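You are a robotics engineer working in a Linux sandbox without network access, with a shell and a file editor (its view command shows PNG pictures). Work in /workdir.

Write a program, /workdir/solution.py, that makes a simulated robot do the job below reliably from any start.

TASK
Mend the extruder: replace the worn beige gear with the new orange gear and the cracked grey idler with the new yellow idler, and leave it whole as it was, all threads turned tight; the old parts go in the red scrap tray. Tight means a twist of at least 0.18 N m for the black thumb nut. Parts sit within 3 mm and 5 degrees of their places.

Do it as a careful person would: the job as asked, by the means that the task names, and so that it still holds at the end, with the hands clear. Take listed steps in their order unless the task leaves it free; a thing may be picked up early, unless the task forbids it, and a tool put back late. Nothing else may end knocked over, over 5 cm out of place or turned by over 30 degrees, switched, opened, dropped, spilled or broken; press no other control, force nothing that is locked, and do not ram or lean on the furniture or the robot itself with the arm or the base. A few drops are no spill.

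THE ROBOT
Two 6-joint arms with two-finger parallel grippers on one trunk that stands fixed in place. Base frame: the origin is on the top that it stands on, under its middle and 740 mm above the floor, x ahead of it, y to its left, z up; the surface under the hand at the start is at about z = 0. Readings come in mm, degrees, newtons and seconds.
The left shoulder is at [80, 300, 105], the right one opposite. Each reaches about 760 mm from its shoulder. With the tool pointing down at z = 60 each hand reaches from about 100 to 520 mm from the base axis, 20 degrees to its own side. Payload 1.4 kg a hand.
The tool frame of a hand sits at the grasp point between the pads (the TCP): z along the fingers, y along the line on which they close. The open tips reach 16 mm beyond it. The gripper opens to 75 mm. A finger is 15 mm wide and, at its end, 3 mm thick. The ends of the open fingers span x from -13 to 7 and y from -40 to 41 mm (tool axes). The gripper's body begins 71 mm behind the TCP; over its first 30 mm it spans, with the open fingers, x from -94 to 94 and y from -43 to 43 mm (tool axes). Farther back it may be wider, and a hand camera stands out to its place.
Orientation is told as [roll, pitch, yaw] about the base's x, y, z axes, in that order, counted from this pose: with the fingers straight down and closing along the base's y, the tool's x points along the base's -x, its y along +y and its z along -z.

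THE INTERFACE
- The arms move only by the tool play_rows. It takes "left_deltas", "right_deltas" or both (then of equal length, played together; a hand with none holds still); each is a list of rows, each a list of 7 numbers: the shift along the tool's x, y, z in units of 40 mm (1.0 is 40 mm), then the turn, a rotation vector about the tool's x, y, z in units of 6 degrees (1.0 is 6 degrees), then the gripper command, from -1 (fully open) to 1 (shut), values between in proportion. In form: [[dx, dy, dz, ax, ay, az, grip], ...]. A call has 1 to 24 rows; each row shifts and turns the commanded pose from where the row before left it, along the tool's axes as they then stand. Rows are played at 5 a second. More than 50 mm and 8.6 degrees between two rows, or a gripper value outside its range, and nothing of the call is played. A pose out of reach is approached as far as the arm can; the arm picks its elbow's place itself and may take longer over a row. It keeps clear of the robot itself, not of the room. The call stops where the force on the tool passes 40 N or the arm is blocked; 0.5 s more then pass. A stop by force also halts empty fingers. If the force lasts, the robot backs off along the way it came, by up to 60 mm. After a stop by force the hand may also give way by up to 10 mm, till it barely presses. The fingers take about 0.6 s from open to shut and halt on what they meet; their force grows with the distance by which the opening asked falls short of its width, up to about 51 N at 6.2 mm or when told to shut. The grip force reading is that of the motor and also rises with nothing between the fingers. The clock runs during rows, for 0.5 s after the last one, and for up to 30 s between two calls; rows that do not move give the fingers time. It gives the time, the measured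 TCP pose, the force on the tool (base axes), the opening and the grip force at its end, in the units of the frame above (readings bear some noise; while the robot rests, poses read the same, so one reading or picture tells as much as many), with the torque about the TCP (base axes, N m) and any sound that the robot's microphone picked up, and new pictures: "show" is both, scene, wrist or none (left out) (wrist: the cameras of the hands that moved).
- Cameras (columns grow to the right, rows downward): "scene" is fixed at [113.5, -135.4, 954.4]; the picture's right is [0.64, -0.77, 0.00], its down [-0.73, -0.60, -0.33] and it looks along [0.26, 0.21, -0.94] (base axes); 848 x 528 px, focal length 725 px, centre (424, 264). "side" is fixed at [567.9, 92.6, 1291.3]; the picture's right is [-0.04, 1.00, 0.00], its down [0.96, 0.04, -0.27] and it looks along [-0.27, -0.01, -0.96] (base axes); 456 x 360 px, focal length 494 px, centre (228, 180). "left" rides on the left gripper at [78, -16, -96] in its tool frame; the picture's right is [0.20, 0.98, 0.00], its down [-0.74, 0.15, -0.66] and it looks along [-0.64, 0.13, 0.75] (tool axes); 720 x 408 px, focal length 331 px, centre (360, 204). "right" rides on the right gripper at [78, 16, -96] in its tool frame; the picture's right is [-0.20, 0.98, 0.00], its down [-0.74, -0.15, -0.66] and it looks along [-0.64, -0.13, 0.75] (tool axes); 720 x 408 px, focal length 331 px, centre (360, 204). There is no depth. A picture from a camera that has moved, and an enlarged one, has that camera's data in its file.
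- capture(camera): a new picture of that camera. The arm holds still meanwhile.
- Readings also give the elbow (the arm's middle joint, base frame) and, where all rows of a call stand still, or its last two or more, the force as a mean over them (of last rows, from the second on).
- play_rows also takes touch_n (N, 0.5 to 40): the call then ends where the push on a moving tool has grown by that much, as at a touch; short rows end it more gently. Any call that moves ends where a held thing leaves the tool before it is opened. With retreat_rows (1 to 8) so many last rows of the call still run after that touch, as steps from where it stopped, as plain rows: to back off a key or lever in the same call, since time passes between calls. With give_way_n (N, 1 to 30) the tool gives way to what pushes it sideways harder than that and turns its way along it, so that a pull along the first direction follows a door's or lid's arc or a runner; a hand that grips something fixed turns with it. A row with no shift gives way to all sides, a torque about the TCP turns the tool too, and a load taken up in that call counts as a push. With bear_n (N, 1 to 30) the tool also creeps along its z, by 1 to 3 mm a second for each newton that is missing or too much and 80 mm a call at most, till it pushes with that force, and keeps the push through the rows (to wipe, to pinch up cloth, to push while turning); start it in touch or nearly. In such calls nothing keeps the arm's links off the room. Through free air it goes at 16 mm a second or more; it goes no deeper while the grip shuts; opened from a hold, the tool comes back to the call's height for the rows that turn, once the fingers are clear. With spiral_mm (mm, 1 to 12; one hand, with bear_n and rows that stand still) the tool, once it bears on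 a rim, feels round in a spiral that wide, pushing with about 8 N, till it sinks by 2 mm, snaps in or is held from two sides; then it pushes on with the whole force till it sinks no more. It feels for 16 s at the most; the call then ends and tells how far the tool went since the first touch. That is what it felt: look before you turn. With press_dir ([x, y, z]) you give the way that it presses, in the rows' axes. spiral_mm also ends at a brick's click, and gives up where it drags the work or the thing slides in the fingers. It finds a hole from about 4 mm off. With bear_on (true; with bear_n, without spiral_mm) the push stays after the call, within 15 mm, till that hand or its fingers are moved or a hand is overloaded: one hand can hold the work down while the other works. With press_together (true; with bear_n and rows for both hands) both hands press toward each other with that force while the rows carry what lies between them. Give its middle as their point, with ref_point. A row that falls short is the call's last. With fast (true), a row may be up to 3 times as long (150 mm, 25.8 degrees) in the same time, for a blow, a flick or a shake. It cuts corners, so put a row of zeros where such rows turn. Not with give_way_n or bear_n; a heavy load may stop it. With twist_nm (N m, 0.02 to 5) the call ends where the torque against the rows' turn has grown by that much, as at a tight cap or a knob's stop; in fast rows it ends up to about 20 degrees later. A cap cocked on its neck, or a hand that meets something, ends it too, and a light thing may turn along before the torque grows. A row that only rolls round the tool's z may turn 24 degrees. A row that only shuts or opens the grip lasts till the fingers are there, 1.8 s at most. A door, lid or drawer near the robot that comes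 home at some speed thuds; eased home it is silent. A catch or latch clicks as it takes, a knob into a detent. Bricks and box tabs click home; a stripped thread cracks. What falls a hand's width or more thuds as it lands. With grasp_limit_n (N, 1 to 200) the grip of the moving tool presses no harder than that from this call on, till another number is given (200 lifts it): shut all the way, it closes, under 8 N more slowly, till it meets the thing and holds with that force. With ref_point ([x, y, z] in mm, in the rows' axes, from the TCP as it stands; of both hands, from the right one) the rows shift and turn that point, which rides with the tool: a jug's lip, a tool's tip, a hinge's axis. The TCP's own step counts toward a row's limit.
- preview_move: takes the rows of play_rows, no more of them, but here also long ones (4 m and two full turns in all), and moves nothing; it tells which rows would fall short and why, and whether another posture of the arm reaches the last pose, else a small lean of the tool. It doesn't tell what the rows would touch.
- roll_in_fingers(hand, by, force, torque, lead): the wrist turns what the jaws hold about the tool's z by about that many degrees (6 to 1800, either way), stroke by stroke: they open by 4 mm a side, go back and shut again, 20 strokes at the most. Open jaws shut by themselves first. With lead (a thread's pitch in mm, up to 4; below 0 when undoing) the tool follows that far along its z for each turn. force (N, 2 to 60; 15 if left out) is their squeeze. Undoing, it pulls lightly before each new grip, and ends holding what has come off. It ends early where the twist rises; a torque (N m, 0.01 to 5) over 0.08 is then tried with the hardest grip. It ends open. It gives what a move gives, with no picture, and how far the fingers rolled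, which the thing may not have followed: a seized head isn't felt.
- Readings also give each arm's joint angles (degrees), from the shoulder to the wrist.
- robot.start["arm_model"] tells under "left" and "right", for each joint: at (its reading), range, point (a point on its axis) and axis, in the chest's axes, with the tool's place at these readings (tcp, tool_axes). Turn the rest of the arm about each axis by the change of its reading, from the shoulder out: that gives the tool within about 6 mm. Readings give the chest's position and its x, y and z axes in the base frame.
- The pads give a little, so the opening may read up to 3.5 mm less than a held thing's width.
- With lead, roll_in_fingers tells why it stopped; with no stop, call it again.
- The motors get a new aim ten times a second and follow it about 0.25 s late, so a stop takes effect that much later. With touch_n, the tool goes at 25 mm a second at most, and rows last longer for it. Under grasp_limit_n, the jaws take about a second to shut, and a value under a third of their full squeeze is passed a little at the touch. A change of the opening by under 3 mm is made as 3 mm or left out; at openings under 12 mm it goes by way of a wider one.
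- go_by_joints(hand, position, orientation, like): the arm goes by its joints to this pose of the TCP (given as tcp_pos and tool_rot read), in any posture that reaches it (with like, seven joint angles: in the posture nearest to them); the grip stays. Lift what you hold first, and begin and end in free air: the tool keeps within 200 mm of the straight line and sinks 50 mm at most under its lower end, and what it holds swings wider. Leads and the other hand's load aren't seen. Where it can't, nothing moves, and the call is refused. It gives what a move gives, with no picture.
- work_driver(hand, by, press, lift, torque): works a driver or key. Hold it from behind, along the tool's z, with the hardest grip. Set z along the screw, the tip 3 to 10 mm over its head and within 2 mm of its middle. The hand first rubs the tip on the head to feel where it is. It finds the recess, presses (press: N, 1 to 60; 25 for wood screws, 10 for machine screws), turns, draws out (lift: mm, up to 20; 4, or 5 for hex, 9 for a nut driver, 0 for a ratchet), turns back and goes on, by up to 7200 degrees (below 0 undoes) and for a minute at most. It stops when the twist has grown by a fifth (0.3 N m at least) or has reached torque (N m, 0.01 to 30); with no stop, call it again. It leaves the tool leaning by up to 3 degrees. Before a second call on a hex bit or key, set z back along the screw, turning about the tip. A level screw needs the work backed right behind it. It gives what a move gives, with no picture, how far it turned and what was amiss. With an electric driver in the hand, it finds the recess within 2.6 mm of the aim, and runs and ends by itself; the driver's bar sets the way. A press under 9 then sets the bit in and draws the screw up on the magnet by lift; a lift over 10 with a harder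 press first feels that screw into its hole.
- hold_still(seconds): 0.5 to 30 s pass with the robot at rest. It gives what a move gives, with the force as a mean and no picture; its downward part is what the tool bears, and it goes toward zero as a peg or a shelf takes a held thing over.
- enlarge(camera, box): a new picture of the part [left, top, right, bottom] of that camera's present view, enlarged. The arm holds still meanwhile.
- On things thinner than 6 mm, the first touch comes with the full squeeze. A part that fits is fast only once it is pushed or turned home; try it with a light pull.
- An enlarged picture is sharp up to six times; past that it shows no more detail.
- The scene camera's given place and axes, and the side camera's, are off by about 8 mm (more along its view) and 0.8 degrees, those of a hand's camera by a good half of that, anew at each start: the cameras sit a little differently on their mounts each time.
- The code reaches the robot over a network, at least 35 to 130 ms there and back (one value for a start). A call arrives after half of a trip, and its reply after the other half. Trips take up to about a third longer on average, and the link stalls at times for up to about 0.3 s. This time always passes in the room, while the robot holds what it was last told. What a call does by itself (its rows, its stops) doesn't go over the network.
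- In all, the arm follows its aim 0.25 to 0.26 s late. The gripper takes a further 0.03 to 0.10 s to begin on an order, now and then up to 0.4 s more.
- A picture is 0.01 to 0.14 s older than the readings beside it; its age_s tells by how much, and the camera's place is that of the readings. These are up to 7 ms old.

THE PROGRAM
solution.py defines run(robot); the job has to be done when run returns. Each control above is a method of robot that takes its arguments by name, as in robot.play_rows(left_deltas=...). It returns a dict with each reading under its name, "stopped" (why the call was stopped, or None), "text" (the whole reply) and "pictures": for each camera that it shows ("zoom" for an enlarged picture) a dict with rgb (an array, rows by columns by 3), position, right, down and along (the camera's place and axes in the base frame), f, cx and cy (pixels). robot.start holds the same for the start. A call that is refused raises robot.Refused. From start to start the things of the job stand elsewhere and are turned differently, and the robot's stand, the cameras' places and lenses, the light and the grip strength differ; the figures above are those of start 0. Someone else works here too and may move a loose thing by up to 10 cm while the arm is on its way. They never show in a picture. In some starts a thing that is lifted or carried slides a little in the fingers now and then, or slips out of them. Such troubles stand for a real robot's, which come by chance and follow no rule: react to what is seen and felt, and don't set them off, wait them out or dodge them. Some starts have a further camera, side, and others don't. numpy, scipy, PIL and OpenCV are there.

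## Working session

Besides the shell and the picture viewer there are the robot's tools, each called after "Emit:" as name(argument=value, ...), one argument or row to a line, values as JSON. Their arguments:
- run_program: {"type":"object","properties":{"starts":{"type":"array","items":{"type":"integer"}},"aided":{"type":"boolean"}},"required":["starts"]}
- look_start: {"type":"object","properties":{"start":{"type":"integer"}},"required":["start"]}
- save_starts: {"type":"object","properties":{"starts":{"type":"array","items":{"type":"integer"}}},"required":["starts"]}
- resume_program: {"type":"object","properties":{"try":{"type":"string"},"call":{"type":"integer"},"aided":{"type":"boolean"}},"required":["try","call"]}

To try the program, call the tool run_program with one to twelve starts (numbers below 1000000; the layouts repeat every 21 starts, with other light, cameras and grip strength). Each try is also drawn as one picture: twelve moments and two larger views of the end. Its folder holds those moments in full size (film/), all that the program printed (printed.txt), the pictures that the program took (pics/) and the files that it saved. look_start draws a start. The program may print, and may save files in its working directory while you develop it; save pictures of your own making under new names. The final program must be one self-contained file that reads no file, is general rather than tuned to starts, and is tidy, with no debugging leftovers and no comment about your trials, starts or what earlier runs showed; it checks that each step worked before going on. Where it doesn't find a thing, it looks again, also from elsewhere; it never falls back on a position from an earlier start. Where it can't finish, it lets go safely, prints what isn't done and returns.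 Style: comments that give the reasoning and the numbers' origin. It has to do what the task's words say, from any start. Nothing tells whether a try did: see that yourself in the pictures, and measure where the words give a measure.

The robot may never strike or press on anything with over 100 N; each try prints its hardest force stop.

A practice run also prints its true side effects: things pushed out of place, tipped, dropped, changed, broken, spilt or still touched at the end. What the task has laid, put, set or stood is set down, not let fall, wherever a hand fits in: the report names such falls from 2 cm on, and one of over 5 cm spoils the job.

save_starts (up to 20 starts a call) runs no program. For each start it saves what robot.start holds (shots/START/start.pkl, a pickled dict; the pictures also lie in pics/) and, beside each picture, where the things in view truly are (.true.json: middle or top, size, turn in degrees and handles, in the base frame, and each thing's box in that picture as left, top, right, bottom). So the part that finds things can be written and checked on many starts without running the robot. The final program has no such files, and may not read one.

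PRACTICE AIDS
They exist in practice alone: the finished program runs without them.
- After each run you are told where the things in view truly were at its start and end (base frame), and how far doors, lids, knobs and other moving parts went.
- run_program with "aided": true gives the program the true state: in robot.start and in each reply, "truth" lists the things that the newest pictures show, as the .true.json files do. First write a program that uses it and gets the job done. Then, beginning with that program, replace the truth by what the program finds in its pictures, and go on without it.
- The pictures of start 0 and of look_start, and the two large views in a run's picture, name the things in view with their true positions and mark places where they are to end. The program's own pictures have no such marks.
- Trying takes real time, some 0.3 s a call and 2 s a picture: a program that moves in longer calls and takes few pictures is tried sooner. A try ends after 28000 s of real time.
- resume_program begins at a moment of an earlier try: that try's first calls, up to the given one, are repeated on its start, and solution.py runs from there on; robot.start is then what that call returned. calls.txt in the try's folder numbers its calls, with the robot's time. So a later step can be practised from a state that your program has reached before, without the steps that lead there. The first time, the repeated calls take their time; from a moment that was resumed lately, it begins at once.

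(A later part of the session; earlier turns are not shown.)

```bash
cd /workdir && sed -n 1,360p src/job.py
```

```text
from bench import *  # DEV


# ------------------------------------------------------------------------------------------------
# Handling: finding, taking, laying down and fitting one part
# ------------------------------------------------------------------------------------------------

# Joints 2 to 6 for looking round, with the camera 320 mm up; the others show what the first hides.
SURVEYS = [(-20, 100, 85, 105, -60), (-10, 90, 85, 105, -75), (-30, 110, 85, 105, -60)]
HOVER = 25.0   # over a grasp, the fingertips are then at least 12 mm above the part
SLACK = 16.0   # the fingers open this much wider than the part


class Handler:
    def __init__(self, robot):
        self.robot, self.arm = robot, Arm(robot)
        self.bench = Bench(robot, self.arm)
        self.surveys = 0
        self.failed = []   # poses of the tool that led to trouble, so that the next try is made another way

    # --- choosing poses

    def clearance(self, T, opening, but):
        """The least gap between the hand at T and what stands on the bench, other than the part `but`."""
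        bench = self.bench
        shape = whole_hand(opening)
        hand = apply(T, shape.points[::5])
        # The leaflets lean back by 27 degrees; 20 are counted on.
        gaps = [bench.from_map(bench.leaflets, hand - np.outer(hand[:, 2], 0.36 * X)) - 5,
                np.linalg.norm(hand[:, :2], axis=1) - np.interp(hand[:, 2], (50, 120), (60, 35)),   # the robot's mast
                np.linalg.norm((hand - self.arm.chain.base)[:, :2], axis=1) - 50]                   # the arm's foot
        things = [(bench.assembly(but), bench.extruder), (TRAY_WALLS, bench.tray.pose)]
        things += [(part.shape, part.pose) for part in bench.parts if part is not but]
        for thing, at in things:
            if at is not None and np.linalg.norm((at - T)[:2, 3]) < 260:
                gaps += [thing.distance(apply(inv(at), hand)), shape.distance(apply(inv(T) @ at, thing.points[::2]))]
        return min(gap.min() for gap in gaps)

    def strain(self, T, opening, but=None):
        """A cost for being near the joints' limits or near other things; inf where it can't be done."""
        arm = self.arm
        margin = min(arm.chain.margin(arm.joints_for(raised(T, h))) for h in (0, np.clip(125 - T[2, 3], 0, HOVER)))
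        if margin < 2:
            return np.inf
        gap = self.clearance(T, opening, but)
        return np.inf if gap < -3 else max(0, 8 - margin) + max(0, 12 - gap) * 0.7

    def cheapest(self, options, but=None, low=True):
        """Of options (cost, tool pose, opening, ...), the one of least cost and strain, or None.
        Only a low hand can meet the robot's body."""
        best, least = None, np.inf
        for option in sorted(options, key=lambda o: o[0]):
            if option[0] >= least:
                break
            total = option[0] + self.strain(option[1], option[2], but)
            total += 5 * sum(np.abs(nudge_between(T, option[1])).max() < 20 for T in self.failed)
            if total < least and low:
                total += self.arm.nearness_to_body(option[1])
            if total < least:
                best, least = option, total
        return best

    def seat_for(self, part, in_hand, width):
        """The pose in the extruder in which the arm can seat a part held like this, or None."""
        # The tool may lean by 20 degrees, and it must push near the holes.
        if tilt_of(in_hand) < 160 or np.linalg.norm(apply(inv(in_hand), 16 * Z)[:2]) > 42:
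            return None
        # A round part may be turned, a gear by whole teeth.
        seats = [part.seat @ spin(k * TOOTH) for k in ((0, 8, -8, 17) if part.is_round else (0,))]
        choice = self.cheapest([(4 * k, self.bench.extruder @ seat @ inv(in_hand), round(width + SLACK), seat)
                                for k, seat in enumerate(seats)], part, low=False)
        return choice and choice[3]

    def over_stud(self, tips, wrist):
        """The tool on the stud's axis, with the fingertips at that height and the last joint near that angle."""
        extruder = self.bench.extruder
        return extruder @ grasp(0, tips, self.arm.chain.bearing(extruder[:3, 3]) + wrist - yaw_of(extruder))

    # --- finding things

    def look_from(self, T):
        arm = self.arm
        arm.travel(T)
        if not arm.holding and arm.opening < OPEN - 3:
            arm.set_opening(OPEN)
        arm.settle(T)

    def survey(self):
        arm, posture = self.arm, SURVEYS[self.surveys % len(SURVEYS)]
        self.surveys += 1
        arm.swing(np.array([arm.aim[0], *posture]))
        if not arm.holding:
            arm.set_opening(3)   # shut, the fingers hide least
        looks = []
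        for bearing in np.linspace(-75, 75, 6) * (1 if arm.aim[0] < 0 else -1):
            arm.play([np.array([bearing, *posture])], rest=2)
            looks.append(self.bench.look())
        return looks

    def best_sight(self, looks, part):
        QUIET[0] = True  # DEV
        score, look, fit = max(((s, look, fit) for look in looks for s, fit in [self.bench.detect(look, part)]),
                               key=lambda found: found[0])
        QUIET[0] = False  # DEV
        say('sight', part and part.name, score, fit and fit.pose[:3, 3], fit and np.r_[yaw_of(fit.pose), tilt_of(fit.pose)])  # DEV
        return (look, fit) if score > 0.4 else (None, None)

    def take_stock(self):
        """Finds the extruder, the tray and the spares, and calibrates the camera and the arm."""
        arm, bench = self.arm, self.bench
        arm.play([np.array([0, 0, 85, 84, 90, 0])])   # back from the leaflet, which may stand close
        arm.set_opening(OPEN)
        for bearing in (0, -30, 30):
            arm.play([np.array([bearing, *SURVEYS[0]])], rest=2)
            if bench.calibrate_camera():
                break
        looks = []
        for _ in SURVEYS:
            looks += self.survey()
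            look, fit = self.best_sight(looks, None)
            if fit:
                break
        else:
            raise Trouble('the extruder was not found')
        bench.learn(look, fit)
        for other in looks:
            if other is not look:
                bench.see_extruder(other, (8, 8, 8, 2, 2, 2))
        bench.draw_map(looks)
        # Near sights with the wrist turned different ways tell the joints' errors apart.
        for wrist in (80, 0, -80):
            T = self.over_stud(115, wrist)
            if self.strain(T, OPEN) < np.inf:
                self.look_from(T)
                bench.see_extruder(bench.look(), (8, 8, 8, 2, 2, 2))
        bench.draw_map(looks)
        for part in (bench.tray, bench.new_gear, bench.new_idler):
            fit = self.best_sight(looks, part)[1]
            part.pose = fit and fit.pose

    def look_down_on(self, spot, turn):
        """A look from over a spot of the table, or from beside it, with all that is held well above everything.
        The wrist turns by about that much for it."""
        arm, options = self.arm, []
        inward = unit(self.bench.extruder[:3, 3] - spot)
        for yaw, aside in product(range(0, 360, 30), (0, 50, 90)):
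            with suppress(Trouble):
                q = arm.reach(pose((spot + aside * inward) * [1, 1, 0]) @ grasp(0, 130 if arm.holding else 118, yaw))
                q[3] = min(q[3], arm.chain.high[3] - 4)
                options.append((abs(abs(q[5] - arm.aim[5]) - turn) / 90 + aside / 6, arm.tool_at(q), OPEN))
        choice = self.cheapest(options)
        if choice is None:
            return None
        self.look_from(choice[1])
        return self.bench.look()

    def find_near(self, part):
        """Looks where a loose thing is thought to be, if need be again and from the other side."""
        bench = self.bench
        for turn in (0, 180):
            look = self.look_down_on(apply(part.pose, part.shape.middle), turn)
            score, fit = bench.detect(look, part, near=True) if look else (0, None)
            say('down on', part.name, score, fit and fit.pose[:3, 3], fit and np.r_[yaw_of(fit.pose), tilt_of(fit.pose)])  # DEV
            if score > 0.4:
                if part.tumbled:
                    fit = bench.fit_loose(bench.look(apply(fit.pose, part.shape.points)), part, fit.pose, [3, 3, 4, 5, 5, 3])
                    say('down on, closer', fit.quality, fit.pose[:3, 3], tilt_of(fit.pose))  # DEV
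                part.pose = lying_flat(fit.pose, 7)
                return True
        part.not_at.append(part.pose[:3, 3])
        part.pose = None
        return False

    def find(self, part):
        """A loose thing may have been moved since it was seen; if it isn't near, the bench is searched."""
        for searches_left in range(len(SURVEYS), -1, -1):
            if part.pose is not None and self.find_near(part):
                return
            if searches_left:
                fit = self.best_sight(self.survey(), part)[1]
                part.pose = fit and fit.pose
        raise Trouble(f'the {part.name} was not found')

    def inspect(self, part):
        """A close look at a part's seat: the extruder's pose, and the part's (None if it isn't there)."""
        bench = self.bench
        look = bench.look(apply(bench.extruder @ part.seat, part.shape.points))
        extruder = bench.see_extruder(look)
        if extruder is None:
            raise Trouble('the extruder does not look as it should')
        found = bench.see_seated(look, part, extruder)
        say('  seated', part.name, found is not None and nudge_between(extruder @ part.seat, found))  # DEV
        return extruder, found

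    # --- taking a part

    def hover_over_seated(self, part):
        """Over a part on the extruder. Gives the tool's pose for the grasp, the grasp and its width."""
        arm, bench = self.arm, self.bench
        seat = bench.extruder @ part.seat
        choice = self.cheapest([(3 * cost, seat @ G, width + SLACK, G, width) for G, width, cost in part.grasps], part, low=False)
        if choice is None:
            raise Trouble(f'the {part.name} is out of reach')
        _, T, _, G, width = choice
        arm.travel(raised(T, HOVER))
        arm.set_opening(width + SLACK)
        arm.settle_within(raised(T, HOVER), 2.5)
        extruder, found = self.inspect(part)
        if found is None:
            bench.stack.remove(part)
            raise Trouble(f'the {part.name} is not on its seat')
        if part is bench.old_gear:   # turned like this one, the new gear will mesh with the pinion
            bench.new_gear.seat = part.seat @ spin(yaw_of(inv(extruder @ part.seat) @ found))
        return raised(extruder @ part.seat @ G, max((found - extruder @ part.seat)[2, 3], 0)), G, width

    def grasps_of(self, part):
        """Options for grasping a loose part as it lies, with the tool tipped about the line on which the fingers close."""
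        floor = apply(part.pose, part.shape.points)[:, 2].min()
        for (upright, width, cost), lean in product(part.grasps, np.arange(-180, 180, 7.5)):
            G, hand = nudged(upright, lean * np.eye(6)[4], 12 * Z), whole_hand(width + SLACK).points
            poses = [part.pose @ spin(yaw) for yaw in (range(0, 360, 15) if part.is_round else (0,))]
            poses = [at for at in poses if tilt_of(at @ G) > 130]
            if not poses:
                continue
            # The fingers stop up to 4 mm short, so as to keep over the part's own flange and over the table.
            G = G @ pose(min(part.shape.distance(apply(G, hand)).min() - 1.2, 0) * Z)
            if part.shape.distance(apply(G, hand)).min() < 0.5:
                continue
            # A grasp that doesn't do for the seat costs a detour: the part is laid down and taken anew.
            if part in self.bench.whole:
                cost += abs(lean) / 3
                if self.seat_for(part, inv(G), width) is None:
                    cost += 5 + min((rest for rest, *_ in self.ways_to_lie(part, inv(G), width)), default=180) / 2
            for at in poses:
                short = max(floor + 1.2 - apply(at @ G, hand)[:, 2].min(), 0)
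                T = at @ G @ pose(short / (at @ G)[2, 2] * Z)
                away = abs(yaw_of(T @ inv(self.arm.tool)))
                if short < 4:
                    yield (cost + (180 - tilt_of(T)) / 6 + short / 2 + part.is_round * away / 90,
                           T, width + SLACK, inv(at) @ T, width)

    def hover_over_loose(self, part):
        """Over a loose part, once a close look has shown it where the hand expects it."""
        arm, bench = self.arm, self.bench
        self.find(part)
        back, failed, planned_for = pose((0, 0, -HOVER)), self.failed, None
        for slack in (3, 3, 3, 4, 5, 6):
            if planned_for is None or np.abs(nudge_between(planned_for, part.pose)).max() > 10:
                self.failed = failed
                choice = self.cheapest(self.grasps_of(part), part)
                if choice is None:
                    raise Trouble(f'there is no room to grasp the {part.name}')
                _, T, _, G, width = choice
                say('grasp', part.name, choice[0], G[:3, 3], 'lean', 180 - tilt_of(G), 'tool', 180 - tilt_of(T))  # DEV
                self.failed, planned_for = failed + [T], part.pose   # it counts as failed until the part is in hand
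                arm.travel(T @ back)
                arm.set_opening(width + SLACK)
            arm.settle_within(part.pose @ G @ back, 1.5, 3)
            look = bench.look(apply(part.pose, part.shape.points))
            fit = bench.fit_loose(look, part, part.pose, [4, 4, 4, 4, 4, 0.01 if part.is_round else 4])
            if fit.quality < 0.45 or fit.match < 0.6:
                part.not_at.append(part.pose[:3, 3])
                break
            part.pose, before = lying_flat(fit.pose, 5), part.pose
            if np.abs(nudge_between(before @ G, part.pose @ G)).max() < slack:
                return part.pose @ G, G, width
        raise Trouble(f'the {part.name} is not where it was')

    def take(self, part):
        arm = self.arm
        seated = part in self.bench.stack
        T, G, width = self.hover_over_seated(part) if seated else self.hover_over_loose(part)
        arm.settle(T @ pose((0, 0, -HOVER)), onward=HOVER * T[:3, 2])
        short = -nudge_between(T, arm.tool)[2]
        if short > 9:
            arm.play([arm.q])
            raise Trouble(f'the fingers do not get down to the {part.name}')
        if short > 1.5:
            arm.shift(min(short, 5) * T[:3, 2])
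        say('  grasp miss', short, nudge_between(T, arm.tool))  # DEV
        arm.set_opening(0)
        say('  width', arm.opening)  # DEV
        if not width - 5 < arm.opening < width + (7 if part.tumbled else 3):
            raise Trouble(f'the fingers did not close on the {part.name}')
        self.failed.clear()
        self.lift(part, G)

    def lift(self, part, G):
        arm, bench = self.arm, self.bench
        arm.holding, bench.held, bench.in_hand, bench.fallen = True, part, inv(G), []
        if part in bench.stack:
            bench.stack.remove(part)
            part.pose = bench.extruder @ part.seat
            arm.shift((part.entry + 8) * Z, 3)
        else:
            arm.shift(25 * Z)
        arm.rise()
        part.pose = None
        self.check_hold(self.look_at_held())

    def look_at_held(self):
        return self.bench.look(apply(self.arm.tool @ self.bench.in_hand, self.bench.held.shape.points))

    def check_hold(self, look):
        """How the part sits in the fingers. They centre and square it, but it can slide and swivel between them."""
        bench, part = self.bench, self.bench.held
        across = np.abs(bench.in_hand[1, :3])
        tool, best = self.arm.tool_at(look.q), None
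        for slide, widen in ((0, 1), (6, 1), (12, 1), (0, 2.5), (8, 2.5)):
            spread = np.r_[widen * (4 - 3.2 * across), widen * (1.2 + 5 * across)]
            spread[5] *= 0.001 if part.is_round else 1
            fit = bench.fit_loose(look, part, raised(tool @ bench.in_hand, -slide), spread)
            best = fit if best is None or fit.quality > best.quality else best
            if best.quality > 0.58:
                break
        if best.quality > 0.4:
            bench.in_hand = inv(tool) @ best.pose
        say('  in hand', part.name, best.quality, bench.in_hand[:3, 3], turn_of(bench.in_hand @ part.grasps[0][0]))  # DEV
        return best.quality > 0.4

    # --- laying a part down

    def let_go(self):
        arm = self.arm
        arm.holding, self.bench.held = False, None
        arm.set_opening(arm.opening + SLACK)
        arm.shift(-HOVER * arm.tool[:3, 2])

    def set_down(self, T):
        """Lowers the held part till it stands, with the tool near T, and lets go."""
        arm, bench, part = self.arm, self.bench, self.bench.held
        arm.travel(raised(T, 8))
        arm.settle(raised(T, 8), onward=-10 * Z)
        for _ in range(4):
            # Friction alone keeps the tool up to 5 mm over its aim; more shows that the part stands.
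            behind = (arm.tool - arm.tool_at(arm.aim - arm.lag))[2, 3]
            say('  set down', behind, arm.tool[2, 3] - T[2, 3])  # DEV
            if behind > 5.5:
                break
            arm.shift(-4 * Z, 2)
        arm.shift(max(behind - 2, 0) * Z)
        part.pose, part.tumbled = lying_flat(arm.tool @ bench.in_hand, 40), tilt_of(T @ bench.in_hand) > 5
        self.let_go()

    @staticmethod
    def ways_to_lie(part, in_hand, width):
        """Poses on the table's origin in which a part held like this can be let go with the hand clear of the table:
        (the tilt at which it comes to rest, the cost of its toppling and the tool's leaning, pose, hand)."""
        for tilt, (rest, (least, most)) in product(np.arange(-175, 181, 5), part.rests.items()):
            lying = pose(R=rotvec(tilt * in_hand[1, :3])) @ pose(-part.shape.middle)
            lean = 180 - tilt_of(lying @ inv(in_hand))
            # On edge, the idler and the cover stand on their long straight side.
            steady = part.is_round or not 45 < abs(tilt) < 135 or lying[2, 1] < -0.5
            if least <= abs(tilt) <= most and steady and lean < 75:
                lying = raised(lying, -apply(lying, part.shape.points)[:, 2].min())
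                hand = apply(lying @ inv(in_hand), whole_hand(round(width + SLACK)).points)
                if hand[:, 2].min() > -3:
                    yield rest, abs(abs(tilt) - rest) / 4 + lean / 8, lying, hand

    def free_spot(self):
```

```bash
cd /workdir && sed -n 360,700p src/job.py
```

```text
    def free_spot(self):
        """The tool's pose for laying the held part on bare mat, as near upright and as it will be seated as may be."""
        arm, bench, part = self.arm, self.bench, self.bench.held
        room = bench.room
        for other in bench.parts:
            if other.pose is not None:
                away = (bench.cells - apply(other.pose, other.shape.middle))[..., :2]
                room = np.minimum(room, np.linalg.norm(away, axis=-1) - other.radius)
        spots = bench.cells[::3, ::3][room[::3, ::3] > 10]
        spots = spots[np.linalg.norm(spots, axis=1) > 135]   # nearer the mast the hand can't come from all sides
        # Best are spots near the extruder and at the arm's middle reach.
        out = np.linalg.norm(spots - arm.chain.base, axis=1)
        costs = np.linalg.norm(spots - bench.extruder[:3, 3], axis=1) / 100 + np.interp(out, (150, 230, 280, 460), (6, 0.5, 0, 3))
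        # The wrist must also reach the grasp that does for the seat, as that is how it will be taken up.
        later = min(part.grasps, key=lambda g: self.seat_for(part, inv(g[0]), g[1]) is None)[0]
        options = []
        ways = [(rest / 2 + cost, *way) for rest, cost, *way in self.ways_to_lie(part, bench.in_hand, arm.opening)]
        for (cost, lying, hand), yaw in product(sorted(ways, key=lambda way: way[0])[:5], range(-180, 180, 20)):
            # The part needs room, also to topple, and so does what there is of the hand under 25 mm.
            points, turn = apply(lying, part.shape.points[::5]), spin(yaw_of(bench.extruder) + yaw)
            outline = np.r_[points, points - np.outer(points[:, 2], lying[:3, 2]), hand[hand[:, 2] < 25][::3]]
            spare = bench.from_map(room, spots[:, None] + apply(turn, outline)).min(axis=1)
            T = turn @ lying @ inv(bench.in_hand)
            wrist = 0 if part.is_round else np.abs(arm.chain.wrist(turn @ lying @ later, spots))
            totals = costs + cost + abs(yaw) / 180 + np.maximum(30 - spare, 0) / 6 + np.clip(wrist - 95, 0, 40) / 3
            options += [(total, pose(spot) @ T, round(arm.opening + SLACK))
                        for spot, total in zip(spots[spare > 6], totals[spare > 6])]
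        choice = self.cheapest(options, part)
        if choice is None:
            raise Trouble(f'there is no room to lay the {part.name} down')
        say('aside', part.name, choice[0], (choice[1] @ bench.in_hand)[:3, 3], yaw_of(choice[1] @ bench.in_hand), 'tilt', tilt_of(choice[1] @ bench.in_hand), 'tool', 180 - tilt_of(choice[1]), len(options))  # DEV
        return choice[1]

    def lay_aside(self):
        arm, bench = self.arm, self.bench
        for _ in range(3):
            T = self.free_spot()
            arm.travel(raised(T, max(arm.TRAVEL_HEIGHT - T[2, 3], 125)))
            look = bench.look()
            if bench.is_bare(look, apply(T @ bench.in_hand, bench.held.shape.points)):
                break
            say('  not bare')  # DEV
            bench.draw_map([look])   # something was put there meanwhile
        self.set_down(T)

    def scrap(self):
        """Into the tray: the idler at its far end, the gear at its near end."""
        arm, bench, part = self.arm, self.bench, self.bench.held
        self.find(bench.tray)
        tray = levelled(bench.tray.pose)
        tray[2, 3] = 0
        bench.tray.pose = tray = tray @ spin(180 * (tray[:3, 0] @ (tray[:3, 3] - arm.chain.base) < 0))
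        things = [(TRAY_WALLS, tray)] + [(p.shape, p.pose) for p in bench.parts if p.pose is not None]
        ways = sorted(self.ways_to_lie(part, bench.in_hand, arm.opening), key=lambda way: way[1])[:3]
        options = []
        for (_, cost, lying, _), x, y, yaw in product(ways, range(-48, 49, 8), (-8, 0, 8), range(-180, 180, 30)):
            at = tray @ pose((x, y, TRAY_FLOOR)) @ spin(yaw) @ lying
            gap = min(shape.distance(apply(inv(its) @ at, part.shape.points[::4])).min() for shape, its in things)
            cost += abs(x - (-44 if part.is_round else 26)) / 5 + abs(yaw) / 120 + max(10 - gap, 0) / 2
            options.append((cost, at @ inv(bench.in_hand), round(arm.opening + SLACK)))
        choice = self.cheapest(options, part)
        if choice is None:
            raise Trouble(f'the {part.name} can not be brought into the tray')
        self.set_down(choice[1])
        fit = bench.fit(bench.look(apply(part.pose, part.shape.points)), part, part.pose, [3, 3, 3, 2, 2, 3])
        if fit.quality > 0.3:
            part.pose = fit.pose
        self.find(bench.tray)   # it may have been moved meanwhile
        say('  scrapped', fit.quality, apply(inv(bench.tray.pose) @ part.pose, part.shape.middle))  # DEV

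    # --- fitting a part

    def line_up(self, seat, height):
        """Hovers with the held part over its seat till the camera shows them in line. Gives the tool's pose when seated."""
        arm, bench = self.arm, self.bench
        T = bench.extruder @ seat @ inv(bench.in_hand)
        arm.travel(raised(T, height))
        for slack in (1.5, 0.6, 0.6, 0.6, 0.9):
            arm.settle_within(raised(T, height), slack)
            look = self.look_at_held()
            extruder = bench.see_extruder(look, (2, 2, 2, 0.6, 0.6, 0.6)) if self.check_hold(look) else None
            if extruder is None:
                raise Trouble(f'the {bench.held.name} can not be lined up with its seat')
            T = extruder @ seat @ inv(bench.in_hand)
            if arm.is_at(raised(T, height), 0.8):
                break
        return T

    def push_down(self, T, height, end):
        """Lowers the tool from that height over T till it is held up by about 8 N. Gives the height left."""
        arm = self.arm
        while True:
            step = np.clip(height - end + 9, 4, 8)
            arm.shift(-step * Z, 2)
            height -= step
            left = arm.tool[2, 3] - T[2, 3]
            say('  push', height, left, nudge_between(T, arm.tool), arm.reply['left_force'])  # DEV
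            if left - height > 9 or height < end - 12:
                return left, left - height

    def put_on(self, seat):
        """Brings the held part down over the stud or the pins."""
        arm, part, end = self.arm, self.bench.held, self.bench.held.stands
        # A gear that stands on the pinion's teeth is tried a third of a tooth either way.
        for turn in (0, 0, 1, -1, 0, 1, -1):
            T = self.line_up(seat @ spin(turn * TOOTH / 3 if part.toothed else 0), part.entry + 6)
            left, pressed = self.push_down(T, part.entry + 6, end)
            if left < end + 2.5:
                arm.shift((pressed - 3) * Z)
                return
            arm.shift((pressed + part.entry + 8 - left) * Z, 3)
        raise Trouble(f'the {part.name} does not go on')

    def install(self, seat):
        bench, part = self.bench, self.bench.held
        self.put_on(seat)
        self.let_go()
        bench.stack.append(part)
        extruder, found = self.inspect(part)
        if found is None or (found - extruder @ part.seat)[2, 3] > part.stands + 2:
            part.astray = True
            raise Trouble(f'the {part.name} is not down on its seat')


# ------------------------------------------------------------------------------------------------
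# The job
# ------------------------------------------------------------------------------------------------

class Job(Handler):
    STROKE = 220.0     # the wrist can turn through 236 degrees
    NUT_TIPS = 93.0    # the fingertips then hold 8 mm of the nut's rim and pass 5 mm over the cover
    TIGHT = 0.5        # N m as read. The wrist's friction is about 0.1 of it, which leaves twice the 0.18 asked for

    def __init__(self, robot):
        super().__init__(robot)
        self.stocked = self.tight = False

    # --- the nut

    def tips(self):
        return apply(inv(self.bench.extruder) @ self.arm.tool, 16 * Z)[2]

    def nut_height(self, wrist):
        """Goes over the stud and sees how high the nut stands over its seat."""
        arm, bench = self.arm, self.bench
        T = self.over_stud(self.NUT_TIPS + HOVER, wrist)
        if np.abs(nudge_between(T, arm.tool)).max() > 20:
            arm.travel(T)
        arm.set_opening(44)
        arm.settle_within(T, 2.5)
        extruder, found = self.inspect(bench.nut)
        if found is None:
            bench.stack.remove(bench.nut)
            raise Trouble('the thumb nut is not on the stud')
        return (found - extruder @ bench.nut.seat)[2, 3]

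    def grip_nut(self, height, wrist):
        """Takes the nut from 12 mm higher up, where the hand can turn freely."""
        arm = self.arm
        arm.renew_aim()
        tips = self.NUT_TIPS + 0.7 * max(height, 0)
        arm.settle(self.over_stud(tips + 12, wrist), onward=-12 * Z)
        if self.tips() < self.NUT_TIPS - 2:
            arm.shift(6 * Z, 2)
        say('  at nut', height, nudge_between(self.over_stud(tips, wrist), arm.tool))  # DEV
        arm.set_opening(0)
        if not 21 < arm.opening < 28:
            raise Trouble('the fingers did not close on the thumb nut')
        return tips

    def unscrew(self):
        """Stroke by stroke, each with a pull of about 8 N to feel whether the nut has come off."""
        arm, half = self.arm, self.STROKE / 2
        self.tight = False
        height = self.nut_height(-half)
        while height < THREAD + 3:
            tips = self.grip_nut(height, -half)
            arm.roll(self.STROKE)
            height += PITCH * self.STROKE / 360
            before = self.tips()
            arm.play([arm.reach(self.over_stud(tips + h, half)) for h in (2, 5, 8, 12)])
            say('  pull', height, before, self.tips(), arm.reply['left_force'], arm.opening)  # DEV
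            if self.tips() - before > 1.8:
                arm.shift(6 * Z, 2)
                if self.tips() - before > 6:
                    return self.lift(self.bench.nut, grasp(0, 3, -90))
            arm.set_opening(44)
            arm.roll(-self.STROKE, 22)
        raise Trouble('the thumb nut does not come off')

    def screw_down(self):
        """Stroke by stroke till the twist rises, then on in steps of 3 degrees, each worth 0.05 N m."""
        arm, half = self.arm, self.STROKE / 2
        height = self.nut_height(half)
        for _ in range(int((max(height, 0) + 2) / PITCH * 360 / self.STROKE) + 1):
            self.grip_nut(height, half)
            if height > 3:
                arm.shift(-5 * Z)   # a light push, so that the thread takes
            start = arm.aim[5]
            if arm.roll(-self.STROKE, 10, twist_nm=0.2):
                # The pads rock over the nut's ridges, so the twist may dip for some steps.
                for _ in range(min(15, int((arm.aim[5] - arm.chain.low[5] - 4) / 3))):
                    arm.roll(-3, 1.5)
                    say('  wind', arm.q[5], arm.reply['left_ft_torque'][2], self.tips(), arm.opening)  # DEV
                    if arm.reply['left_ft_torque'][2] > self.TIGHT:
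                        return self.check_tight()
            turned = start - arm.aim[5]
            height -= PITCH * turned / 360
            arm.set_opening(44)
            arm.play([arm.reach(self.over_stud(self.NUT_TIPS + 12, half - turned))])
            arm.roll(turned, 22)
        raise Trouble('the thumb nut does not get tight')

    def check_tight(self):
        """The twist counts if the fingers had the nut alone and it is down on the cover."""
        arm = self.arm
        on_nut = 21 < arm.opening < 28 and self.tips() > self.NUT_TIPS - 4
        arm.roll(3)   # takes the wind-up out of the wrist
        arm.set_opening(44)
        arm.shift(HOVER * Z)
        height = self.nut_height(np.clip(arm.aim[5], -100, 100))
        if height > 2:
            self.bench.nut.astray = True
            raise Trouble('the thumb nut has jammed on the thread')
        self.tight = on_nut

    # --- what comes next

    def in_tray(self, part):
        tray = self.bench.tray.pose
        if tray is None or part.pose is None:
            return False
        return (np.abs(apply(inv(tray) @ part.pose, part.shape.middle)) < [70, 36, 35]).all()

    def left_to_do(self):
        bench = self.bench
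        jobs = [f'the {part.name} is not in the scrap tray' for part in bench.old if not self.in_tray(part)]
        jobs += [f'the {part.name} is not fitted' for k, part in enumerate(bench.whole)
                 if bench.stack[:k + 1] != bench.whole[:k + 1] or part.astray]
        return jobs + ['the thumb nut is not tight'] * (not self.tight)

    def step(self):
        """Does the one thing that comes next as matters stand."""
        bench = self.bench
        stack, held = bench.stack, bench.held
        in_order = stack == bench.whole[:len(stack)] and not any(part.astray for part in stack)
        wanted = bench.whole[len(stack)] if in_order and len(stack) < len(bench.whole) else None
        if not self.stocked:
            self.take_stock()
            self.stocked = True
        elif held in bench.old:
            self.scrap()
        elif held and held is wanted and (seat := self.seat_for(held, bench.in_hand, self.arm.opening)) is not None:
            self.install(seat)
        elif held:
            self.lay_aside()
        elif bench.fallen:
            self.trace_fallen(bench.fallen.pop())
        elif not in_order:
            top = stack[-1]
            self.unscrew() if top is bench.nut else self.take(top)
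            top.astray = False
        elif wanted:
            self.take(wanted)
        elif not self.tight:
            self.screw_down()
        else:
            self.take(next(part for part in bench.old if not self.in_tray(part)))

    def trace_fallen(self, part):
        """A part that has slipped out may have dropped onto its seat. Anywhere else it is taken up at once."""
        bench = self.bench
        if part.pose is not None and np.linalg.norm((part.pose - bench.extruder @ part.seat)[:2, 3]) < 15:
            self.look_from(self.over_stud(115, -60))
            extruder, found = self.inspect(part)
            if found is not None:
                bench.stack.append(part)
                bench.fallen.clear()
                part.pose, part.astray = None, (found - extruder @ part.seat)[2, 3] > part.stands + 2
                return
        self.take(part)

    def recover(self):
        """After trouble: the hand goes up, open unless it holds a part."""
        arm, bench = self.arm, self.bench
        if bench.held and not arm.holding:
            part, bench.held = bench.held, None
            part.pose, part.tumbled = levelled(arm.tool @ bench.in_hand), True
            part.pose[2, 3] = 0
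            bench.fallen = [part] * 3
        if not arm.holding and arm.grip > 0.9:
            arm.set_opening(arm.opening + SLACK)
        arm.rise()

    def attempt(self, *actions):
        """Tells whether the actions went through. A picture that can't be worked out is trouble like any other."""
        try:
            for action in actions:
                action()
            return True
        except (Trouble, self.robot.Refused, ArithmeticError, ValueError) as trouble:
            print('Trouble:', trouble)
            say('TROUBLE', trouble, '' if isinstance(trouble, Trouble) else __import__('traceback').format_exc())  # DEV
            return False

    def mend(self):
        """Steps on till all is done, or till twelve troubles have come with no new state of things between them."""
        states, troubles, well = set(), 0, True
        for _ in range(120):   # the job as such takes 20 steps
            state = (*self.bench.stack, *self.left_to_do())
            if state not in states:
                states.add(state)
                troubles = 0
            if not self.left_to_do() or troubles >= 12:
                return
            well = self.attempt(self.step) if well else self.attempt(self.recover, self.step)
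            troubles += not well
            checkpoint(self)  # DEV

    def retire(self):
        """Leaves the hand empty and clear of everything."""
        if self.bench.held:
            self.lay_aside()
        self.arm.swing(np.array([self.arm.aim[0], *SURVEYS[0]]))


def run(robot):
    job = Job(robot)
    job = restore(job)  # DEV
    job.mend()
    for _ in range(3):
        if job.attempt(job.recover, job.retire):
            break
    left = job.left_to_do()
    print('Not done: ' + '; '.join(left) if left else 'Done.')
```

```bash
cd /workdir && cat src/dbg.py src/exp.py t18.py off.py build.py; ls runs | tr '\n' ' '
```

```text
import pickle, time
np.set_printoptions(suppress=True,precision=2,linewidth=200)
_LOG=open('log.txt','w'); _N=[0]; QUIET=[False]
def _f(a): return f'{a:.2f}' if isinstance(a,(float,np.floating)) else str(a)
def say(*a):
    print(*map(_f,a),file=_LOG,flush=True)
def extra(reply):
    return ' | '.join(l for l in reply['text'].split('\n') if l and not l.startswith(('time','left_','right_','chest','left j','right j','truth','picture')))[:700]
def keep(bench,look):
    _N[0]+=1; look.n=_N[0]
    say('LOOK',look.n,'t',bench.arm.reply.get('time'),'tcp',bench.arm.tool[:3,3])
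    pickle.dump(dict(views=[(v.rgb.astype(np.uint8),v.f,v.centre,v.mat) for v in look.views],q=look.q,opening=bench.arm.opening,camera=bench.camera(look),mount=bench.mount,
        extruder=bench.extruder,stack=[p.name for p in bench.stack],held=bench.held and bench.held.name,in_hand=bench.in_hand,poses={p.name:p.pose for p in bench.parts},error=bench.arm.error.copy()),open(f'look{look.n:03d}.pkl','wb'))
def shown(look,part,shape,fit,others):
    if QUIET[0]: return
    say('  fit',getattr(look,'n',0),part.name if part else 'extruder',f'q {fit.quality:.2f} n {fit.samples} match {fit.match:.2f} area {fit.area:.0f}',nudge_between(fit.guess,fit.pose,fit.pivot))
    best=look.__dict__.setdefault('best',{}); k=part.name if part else 'extruder'
    if k not in best or fit.quality>best[k][0]: best[k]=(fit.quality,fit.pose)
    pickle.dump(best,open(f'fits{getattr(look,"n",0):03d}.pkl','wb'))
import os, copy
class Counted:
    def __init__(s,robot,n): s.r=robot; s.n=n; s.start=robot.start; s.Refused=robot.Refused
    def __getattr__(s,name):
        f=getattr(s.r,name)
        def g(**k):
            j=_JOB[0]
            if not j.arm.holding: _CARRIED[0]=0
            if name=='play_rows' and DROPS and j.arm.holding and j.bench.held.name==DROPS[0][0] and not j.arm.reply.get('dropped'):
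                rows=k['left_deltas']; _CARRIED[0]+=len(rows)
                if _CARRIED[0]>=DROPS[0][1]:
                    rows=[list(r) for r in rows[:max(len(rows)-(_CARRIED[0]-DROPS[0][1])+2,1)]]
                    g_=1-2*min(j.arm.opening+10,75)/75
                    if len(DROPS[0])>2:
                        r=f(left_deltas=rows); s.n+=1; a=copy.copy(j.arm); a.note(r); a.take_aim(a.q); j.arm.holding=False
                        a.play([np.array([a.q[0],-15,110,80,90,0])]); a.play([np.array([0,-15,110,80,90,DROPS[0][2]]),np.array([0,-15,110,80,175,DROPS[0][2]]),np.array([0,10,130,40,175,DROPS[0][2]])])
                        j.arm.holding=True; rows=[[0]*6+[g_]]; back=a
                    else: back=None
                    for r in rows[-3:]: r[6]=g_
                    f(left_deltas=rows+[[0]*6+[g_]]*2*(len(rows)<22)); r=f(left_deltas=[[0]*6+[1]]*3); s.n+=2
                    say('DROPPED',DROPS.pop(0),'tcp',j.arm.tool_at(np.array(r['left_joint angles'])[JOINTS])[:3,3]); _CARRIED[0]=0
                    if back:
                        j.arm.holding=back.holding=False; back.grip=1; back.play([np.array([0,-15,110,80,175,0]),np.array([0,-15,110,80,90,0])]); r=back.reply; j.arm.holding=True
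                    r['stopped']='left the tool'; return r
            r=f(**k); s.n+=1
            for t in r.get('truth') or []:
                if any(w in t['name'] for w in ('gear','idler','cover','black thumb')) and t.get('tilt'): say('  truth',t['name'],t.get('centre'),t.get('yaw'),t.get('tilt'))
            return r
        return g
def checkpoint(job):
    n=job.robot.n; b=job.bench; a=job.arm
    names=lambda ps:[p.name for p in ps]
    d=dict(n=n,N=_N[0],job={k:v for k,v in job.__dict__.items() if isinstance(v,(int,float,bool,np.ndarray,tuple))},
           arm={k:v for k,v in a.__dict__.items() if k not in('robot','chain','reply')},reply={k:v for k,v in a.reply.items() if k!='pictures'},chain=a.chain.__dict__,
           bench={k:v for k,v in b.__dict__.items() if isinstance(v,(np.ndarray,type(None),int,float)) and k not in('held','fallen')},fallen=names(b.fallen),
           stack=names(b.stack),held=b.held and b.held.name,parts={p.name:{k:v for k,v in p.__dict__.items() if k in('pose','astray','seat','tumbled','not_at')} for p in b.parts+[b.tray]})
    pickle.dump(d,open(f'ck{n}.pkl','wb')); say('CHECKPOINT call',n,'t',a.reply.get('time'),'stack',d['stack'],'held',d['held'],'real',time.time()-_T0)
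_T0=time.time()
RESUME=None
DROPS=[]
RANDOM=0
_JOB=[None]; _CARRIED=[0]
def restore(job):
    robot=job.robot; n=0; _JOB[0]=job
    if RESUME:
        d=pickle.load(open(RESUME,'rb')); n=d['n']; _N[0]=d['N']; b=job.bench
        job.__dict__.update(d['job']); job.arm.__dict__.update(d['arm']); job.arm.reply=d['reply']; b.__dict__.update(d['bench'])
        by={p.name:p for p in b.parts+[b.tray]}
        for k,v in d['parts'].items(): by[k].__dict__.update(v)
        b.stack=[by[k] for k in d['stack']]; b.held=d['held'] and by[d['held']]; f=d.get('fallen') or []; b.fallen=[by[k] for k in ([f] if isinstance(f,str) else f)]
        if b.off_mat is None: b.off_mat=0*b.room; b.votes=1.0*(b.room>0); b.paper=b.leaflets<0
    if RANDOM:
        rng=np.random.default_rng(int(abs(robot.start['left_tcp_pos'][0])*10+abs(robot.start['left_tcp_pos'][2])*1000)+RANDOM)
        order=['thumb nut','cover','old idler','old gear','new gear','new idler','cover','thumb nut']
        DROPS[:]=[(order[k],int(rng.integers(14,55))) for k in sorted(rng.choice(7,4,replace=False))]
        if RANDOM>=100: DROPS[:]=[(order[k],24,int(rng.integers(-100,100))) for k in (2,3,4,5,6)]
        say('PLAN',DROPS)
    job.robot=job.arm.robot=job.bench.robot=Counted(robot,n)
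    return job
_run=run
def run(robot):
    if RESUME:
        class P:
            start=pickle.load(open(os.path.dirname(RESUME)+'/start.pkl','rb')); Refused=robot.Refused
            def __getattr__(s,k): return getattr(robot,k)
        r=P()
    else: r=robot
    pickle.dump(dict(r.start),open('start.pkl','wb'))
    _run(r)
_restore=restore
def restore(job):
    job=_restore(job); a=job.arm; a.note(job.robot.hold_still(seconds=0.5)); a.take_aim(a.q); a.renew_aim()
    _step=job.step
    def step():
        if len(job.bench.stack)<3: raise SystemExit
        _step()
    job.step=step
    return job
from off import *
import time
for run,n in (('036_start22',36),('036_start24',36),('035_start33',30)):
  j=job_at(run,n); b=j.bench; a=j.arm; b.held=None; print(run,[p.name for p in b.stack])
  home=b.cover.pose[:3,3]*[1,1,0]; b.new_idler.pose=None
  for p in (b.cover,b.new_idler):
    if p in b.stack: b.stack.remove(p)
    for yaw in (0,90,180,270):
        p.pose=pose(home)@spin(yaw)@p.turned_over; p.tumbled=True; s=f'{p.name} {yaw}: '; t=time.time()
        for k in range(3):
            c=j.cheapest(j.grasps_of(p),p)
            if c is None: s+='NO GRASP'; break
            s+=f'[G y{apply(c[3],16*Z)[1]:.0f} lean {180-tilt_of(c[3]):.0f} tool {180-tilt_of(c[1]):.0f}] '
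            if j.seat_for(p,inv(c[3]),c[4]) is not None: s+='seat'; break
            b.held,b.in_hand,a.opening,p.pose=p,inv(c[3]),c[4],None
            T=j.free_spot(); L=T@b.in_hand; tl=tilt_of(L); rest=[r for r,(lo,hi) in p.rests.items() if lo-1<=tl<=hi+1][0]
            s+=f'lay {L[:2,3].round()} tilt {tl:.0f} tool {180-tilt_of(T):.0f} q {a.reach(T).round()} '
            ax=unit(np.cross(Z,L[:3,2])); L=pose(L[:3,3],rotvec(ax*(rest-tl))@L[:3,:3]); p.pose=raised(L,-apply(L,p.shape.points)[:,2].min()); b.held=None
        print(s,f'{time.time()-t:.0f}s'); p.pose=None
import sys,pickle,os
sys.path.insert(0,'/workdir'); os.chdir('/tmp')
import solution as S, numpy as np
from solution import *
def load(ck):
    S.RESUME='/workdir/runs/'+ck
    class R:
        start=pickle.load(open(os.path.dirname(S.RESUME)+'/start.pkl','rb')); Refused=KeyError
    return S.restore(Job(R()))
def draw_map(b,name='/workdir/v/map.png'):
    im=np.zeros(b.CELLS+(3,),np.uint8); im[...,0]=np.clip(b.room*3,0,255); im[...,2]=(b.leaflets<0)*255; im[...,1]=(b.room>0)*60
    im=cv2.resize(im[::-1,::-1],None,fx=4,fy=4,interpolation=cv2.INTER_NEAREST)
    px=lambda p:(int((b.CELLS[1]-1-(p[1]-b.CORNER[1])/b.CELL)*4),int((b.CELLS[0]-1-(p[0]-b.CORNER[0])/b.CELL)*4))
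    for sh,T in [(p.shape,p.pose) for p in b.parts+[b.tray] if p.pose is not None]+[(b.assembly(),b.extruder)]:
        for p in apply(T,sh.points): cv2.circle(im,px(p),0,(255,255,255))
    for p in ((0,0),(60,300)): cv2.circle(im,px(p),5,(0,255,0))
    cv2.imwrite(name,im)
import glob
def cks(run): return sorted((f.split('runs/')[1] for f in glob.glob(f'/workdir/runs/{run}/ck*')),key=lambda s:int(s.split('ck')[-1][:-4]))
def look_of(run,n):
    d=pickle.load(open(f'/workdir/runs/{run}/look{n:03d}.pkl','rb'))
    V=[View(dict(rgb=rgb,f=f,cx=c[0]+.5,cy=c[1]+.5),mat) for rgb,f,c,mat in d['views']]
    l=Look(V[0],d['q'],d['opening']); l.views=V; return l
QUIET[0]=True
Arm.nearness_to_body=lambda s,T:0
def job_at(run,n):
    """job restored from a look file (map drawn from the first survey)"""
    S.RESUME=None
    class R:
        start=pickle.load(open(f'/workdir/runs/{run}/start.pkl','rb')); Refused=KeyError
    j=Job(R()); b=j.bench; d=pickle.load(open(f'/workdir/runs/{run}/look{n:03d}.pkl','rb')); P={p.name:p for p in b.parts}
    b.mount=d['mount']; b.extruder=d['extruder']; j.arm.error=d['error']
    looks=[look_of(run,k) for k in range(2,8)]; b.draw_map(looks); b.tray.pose=levelled(j.best_sight(looks,b.tray)[1].pose); QUIET[0]=True
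    b.stack=[P[k] for k in d['stack']]; b.held=P.get(d['held']); b.in_hand=d['in_hand']
    for k,v in d['poses'].items(): P[k].pose=v
    j.arm.q=d['q']; j.arm.take_aim(d['q']); return j
import sys,re
final='final' in sys.argv
resume=[a for a in sys.argv[1:] if a.endswith('.pkl')]
out=[]
for n in ['head','geo','shapes','see','parts','arm','bench','job']+([] if final else ['dbg'])+[a for a in sys.argv[1:] if a!='final' and a not in resume]:
    for l in open(f'/workdir/src/{n}.py'):
        if l.rstrip().endswith('# DEV') and (final or l.startswith('from ')): continue
        if resume and l.startswith('RESUME=None'): l=f"RESUME='/workdir/runs/{resume[0]}'\n"
        out.append(l)
open('/workdir/solution.py','w').write(''.join(out))
024_start2 024_start3 024_start4 024_start5 024_start6 024_start7 025_start5 026_start5 027_start10 027_start11 027_start12 027_start13 027_start14 027_start15 027_start16 027_start17 027_start18 027_start19 027_start8 027_start9 028_start10 028_start14 028_start16 028_start18 029_start2 029_start3 029_start4 029_start5 030_start5 031_start5 032_start5 033_start10 033_start18 034_start12 034_start13 034_start6 034_start7 034_start8 034_start9 035_start20 035_start29 035_start33 035_start34 035_start37 035_start39 036_start21 036_start22 036_start23 036_start24 036_start25 036_start26 036_start27 036_start28 036_start30 036_start31 036_start32 036_start35 037_start26 
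```

```bash
cd /workdir && for r in 036_start22 036_start24 035_start33 035_start20; do echo $r; ls runs/$r | grep look | tr '\n' ' ' | sed 's/look//g; s/.pkl//g'; echo; grep -n -E "CHECKPOINT|LOOK" runs/$r/log.txt | awk '{printf "%s ", ($1 ~ /LOOK/)? $2 : "["$0"]\n"}' | cut -c1-170 | head -12; done; df -h /workdir | tail -1
```

```text
036_start22
001 002 003 004 005 006 007 008 009 010 011 012 013 014 015 016 018 019 021 024 026 027 034 040 043 044 045 046 047 048 049 050 051 052 053 054 
1 2 3 4 5 6 7 8 9 10 [58:CHECKPOINT call 35 t 55.50 stack ['old gear', 'old idler', 'cover', 'thumb nut'] held None real 43.24]
 11 12 [166:CHECKPOINT call 115 t 217.00 stack ['old gear', 'old idler', 'cover'] held thumb nut real 189.39]
 13 [181:CHECKPOINT call 127 t 240.70 stack ['old gear', 'old idler', 'cover'] held None real 218.36]
 14 15 [206:CHECKPOINT call 142 t 262.20 stack ['old gear', 'old idler'] held cover real 235.33]
 16 [218:CHECKPOINT call 152 t 278.40 stack ['old gear', 'old idler'] held None real 249.78]
 17 18 [244:CHECKPOINT call 168 t 302.70 stack ['old gear'] held old idler real 267.13]
 19 20 21 [277:CHECKPOINT call 193 t 331.90 stack ['old gear'] held None real 291.68]
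 22 23 [303:CHECKPOINT call 209 t 355.90 stack [] held old gear real 309.50]
 24 25 26 [339:CHECKPOINT call 234 t 388.10 stack [] held None real 336.36]
 27 28 29 30 [374:CHECKPOINT call 267 t 428.50 stack [] held new gear real 364.13]
 31 32 33 [429:CHECKPOINT call 291 t 465.70 stack ['new gear'] held None real 401.10]
 34 35 36 [464:CHECKPOINT call 318 t 504.20 stack ['new gear'] held new idler real 425.73]
036_start24
001 002 003 004 005 006 007 008 009 010 011 012 013 014 015 016 019 021 024 026 027 034 040 042 044 045 046 047 048 049 050 051 052 053 054 
1 2 3 4 5 6 7 8 9 10 [58:CHECKPOINT call 35 t 53.30 stack ['old gear', 'old idler', 'cover', 'thumb nut'] held None real 50.10]
 11 12 [168:CHECKPOINT call 117 t 215.50 stack ['old gear', 'old idler', 'cover'] held thumb nut real 185.99]
 13 [183:CHECKPOINT call 131 t 237.00 stack ['old gear', 'old idler', 'cover'] held None real 208.40]
 14 15 [208:CHECKPOINT call 146 t 260.30 stack ['old gear', 'old idler'] held cover real 225.84]
 16 [222:CHECKPOINT call 157 t 278.80 stack ['old gear', 'old idler'] held None real 245.36]
 17 18 [247:CHECKPOINT call 172 t 302.50 stack ['old gear'] held old idler real 264.53]
 19 20 21 [284:CHECKPOINT call 196 t 332.50 stack ['old gear'] held None real 292.71]
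 22 23 [309:CHECKPOINT call 211 t 355.50 stack [] held old gear real 310.16]
 24 25 26 [345:CHECKPOINT call 239 t 387.30 stack [] held None real 336.90]
 27 28 29 30 [378:CHECKPOINT call 265 t 421.60 stack [] held new gear real 360.72]
 31 32 33 [432:CHECKPOINT call 291 t 463.10 stack ['new gear'] held None real 402.04]
 34 35 36 [466:CHECKPOINT call 317 t 503.30 stack ['new gear'] held new idler real 426.87]
035_start33
001 002 003 004 005 006 007 008 009 010 011 012 013 014 015 016 017 018 019 020 021 022 023 024 025 026 027 028 029 030 031 032 033 034 035 036 037 038 039 040 041 042 043 044 045 046 047 048 049 050 051 052 053 
1 2 3 4 5 6 7 8 9 10 [59:CHECKPOINT call 36 t 55.40 stack ['old gear', 'old idler', 'cover', 'thumb nut'] held None real 42.97]
 11 12 [167:CHECKPOINT call 116 t 215.60 stack ['old gear', 'old idler', 'cover'] held thumb nut real 194.55]
 13 [181:CHECKPOINT call 128 t 235.10 stack ['old gear', 'old idler', 'cover'] held None real 215.93]
 14 15 [206:CHECKPOINT call 143 t 256.50 stack ['old gear', 'old idler'] held cover real 231.49]
 16 [220:CHECKPOINT call 155 t 274.10 stack ['old gear', 'old idler'] held None real 245.89]
 17 18 [246:CHECKPOINT call 171 t 298.00 stack ['old gear'] held old idler real 263.20]
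 19 20 [271:CHECKPOINT call 193 t 322.10 stack ['old gear'] held None real 287.55]
 21 22 [296:CHECKPOINT call 208 t 346.00 stack [] held old gear real 305.19]
 23 24 [319:CHECKPOINT call 226 t 366.50 stack [] held None real 324.11]
 25 26 27 28 [356:CHECKPOINT call 256 t 406.10 stack [] held new gear real 348.94]
 29 30 31 [403:CHECKPOINT call 278 t 435.90 stack ['new gear'] held None real 373.61]
 32 33 34 35 [442:CHECKPOINT call 306 t 476.30 stack ['new gear'] held new idler real 398.53]
035_start20
001 002 003 004 005 006 007 008 009 010 011 012 013 014 015 016 017 018 019 020 021 022 023 024 025 026 027 028 029 030 031 032 033 034 035 036 037 038 039 040 041 042 043 044 045 046 047 048 049 050 051 052 053 
1 2 3 4 5 6 7 8 9 10 [59:CHECKPOINT call 36 t 56.20 stack ['old gear', 'old idler', 'cover', 'thumb nut'] held None real 40.19]
 11 12 [167:CHECKPOINT call 116 t 218.00 stack ['old gear', 'old idler', 'cover'] held thumb nut real 187.51]
 13 [181:CHECKPOINT call 127 t 240.00 stack ['old gear', 'old idler', 'cover'] held None real 208.79]
 14 15 [206:CHECKPOINT call 142 t 261.80 stack ['old gear', 'old idler'] held cover real 224.10]
 16 [222:CHECKPOINT call 154 t 281.30 stack ['old gear', 'old idler'] held None real 240.13]
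 17 18 [247:CHECKPOINT call 169 t 303.40 stack ['old gear'] held old idler real 256.46]
 19 20 [270:CHECKPOINT call 189 t 325.40 stack ['old gear'] held None real 277.17]
 21 22 [296:CHECKPOINT call 205 t 351.20 stack [] held old gear real 295.04]
 23 24 [319:CHECKPOINT call 222 t 371.70 stack [] held None real 313.37]
 25 26 27 28 [354:CHECKPOINT call 250 t 410.50 stack [] held new gear real 337.15]
 29 30 31 [407:CHECKPOINT call 275 t 450.40 stack ['new gear'] held None real 368.25]
 32 33 34 35 [445:CHECKPOINT call 302 t 485.60 stack ['new gear'] held new idler real 389.59]
/dev/vda        252G  7.3G   74G   9% /
```

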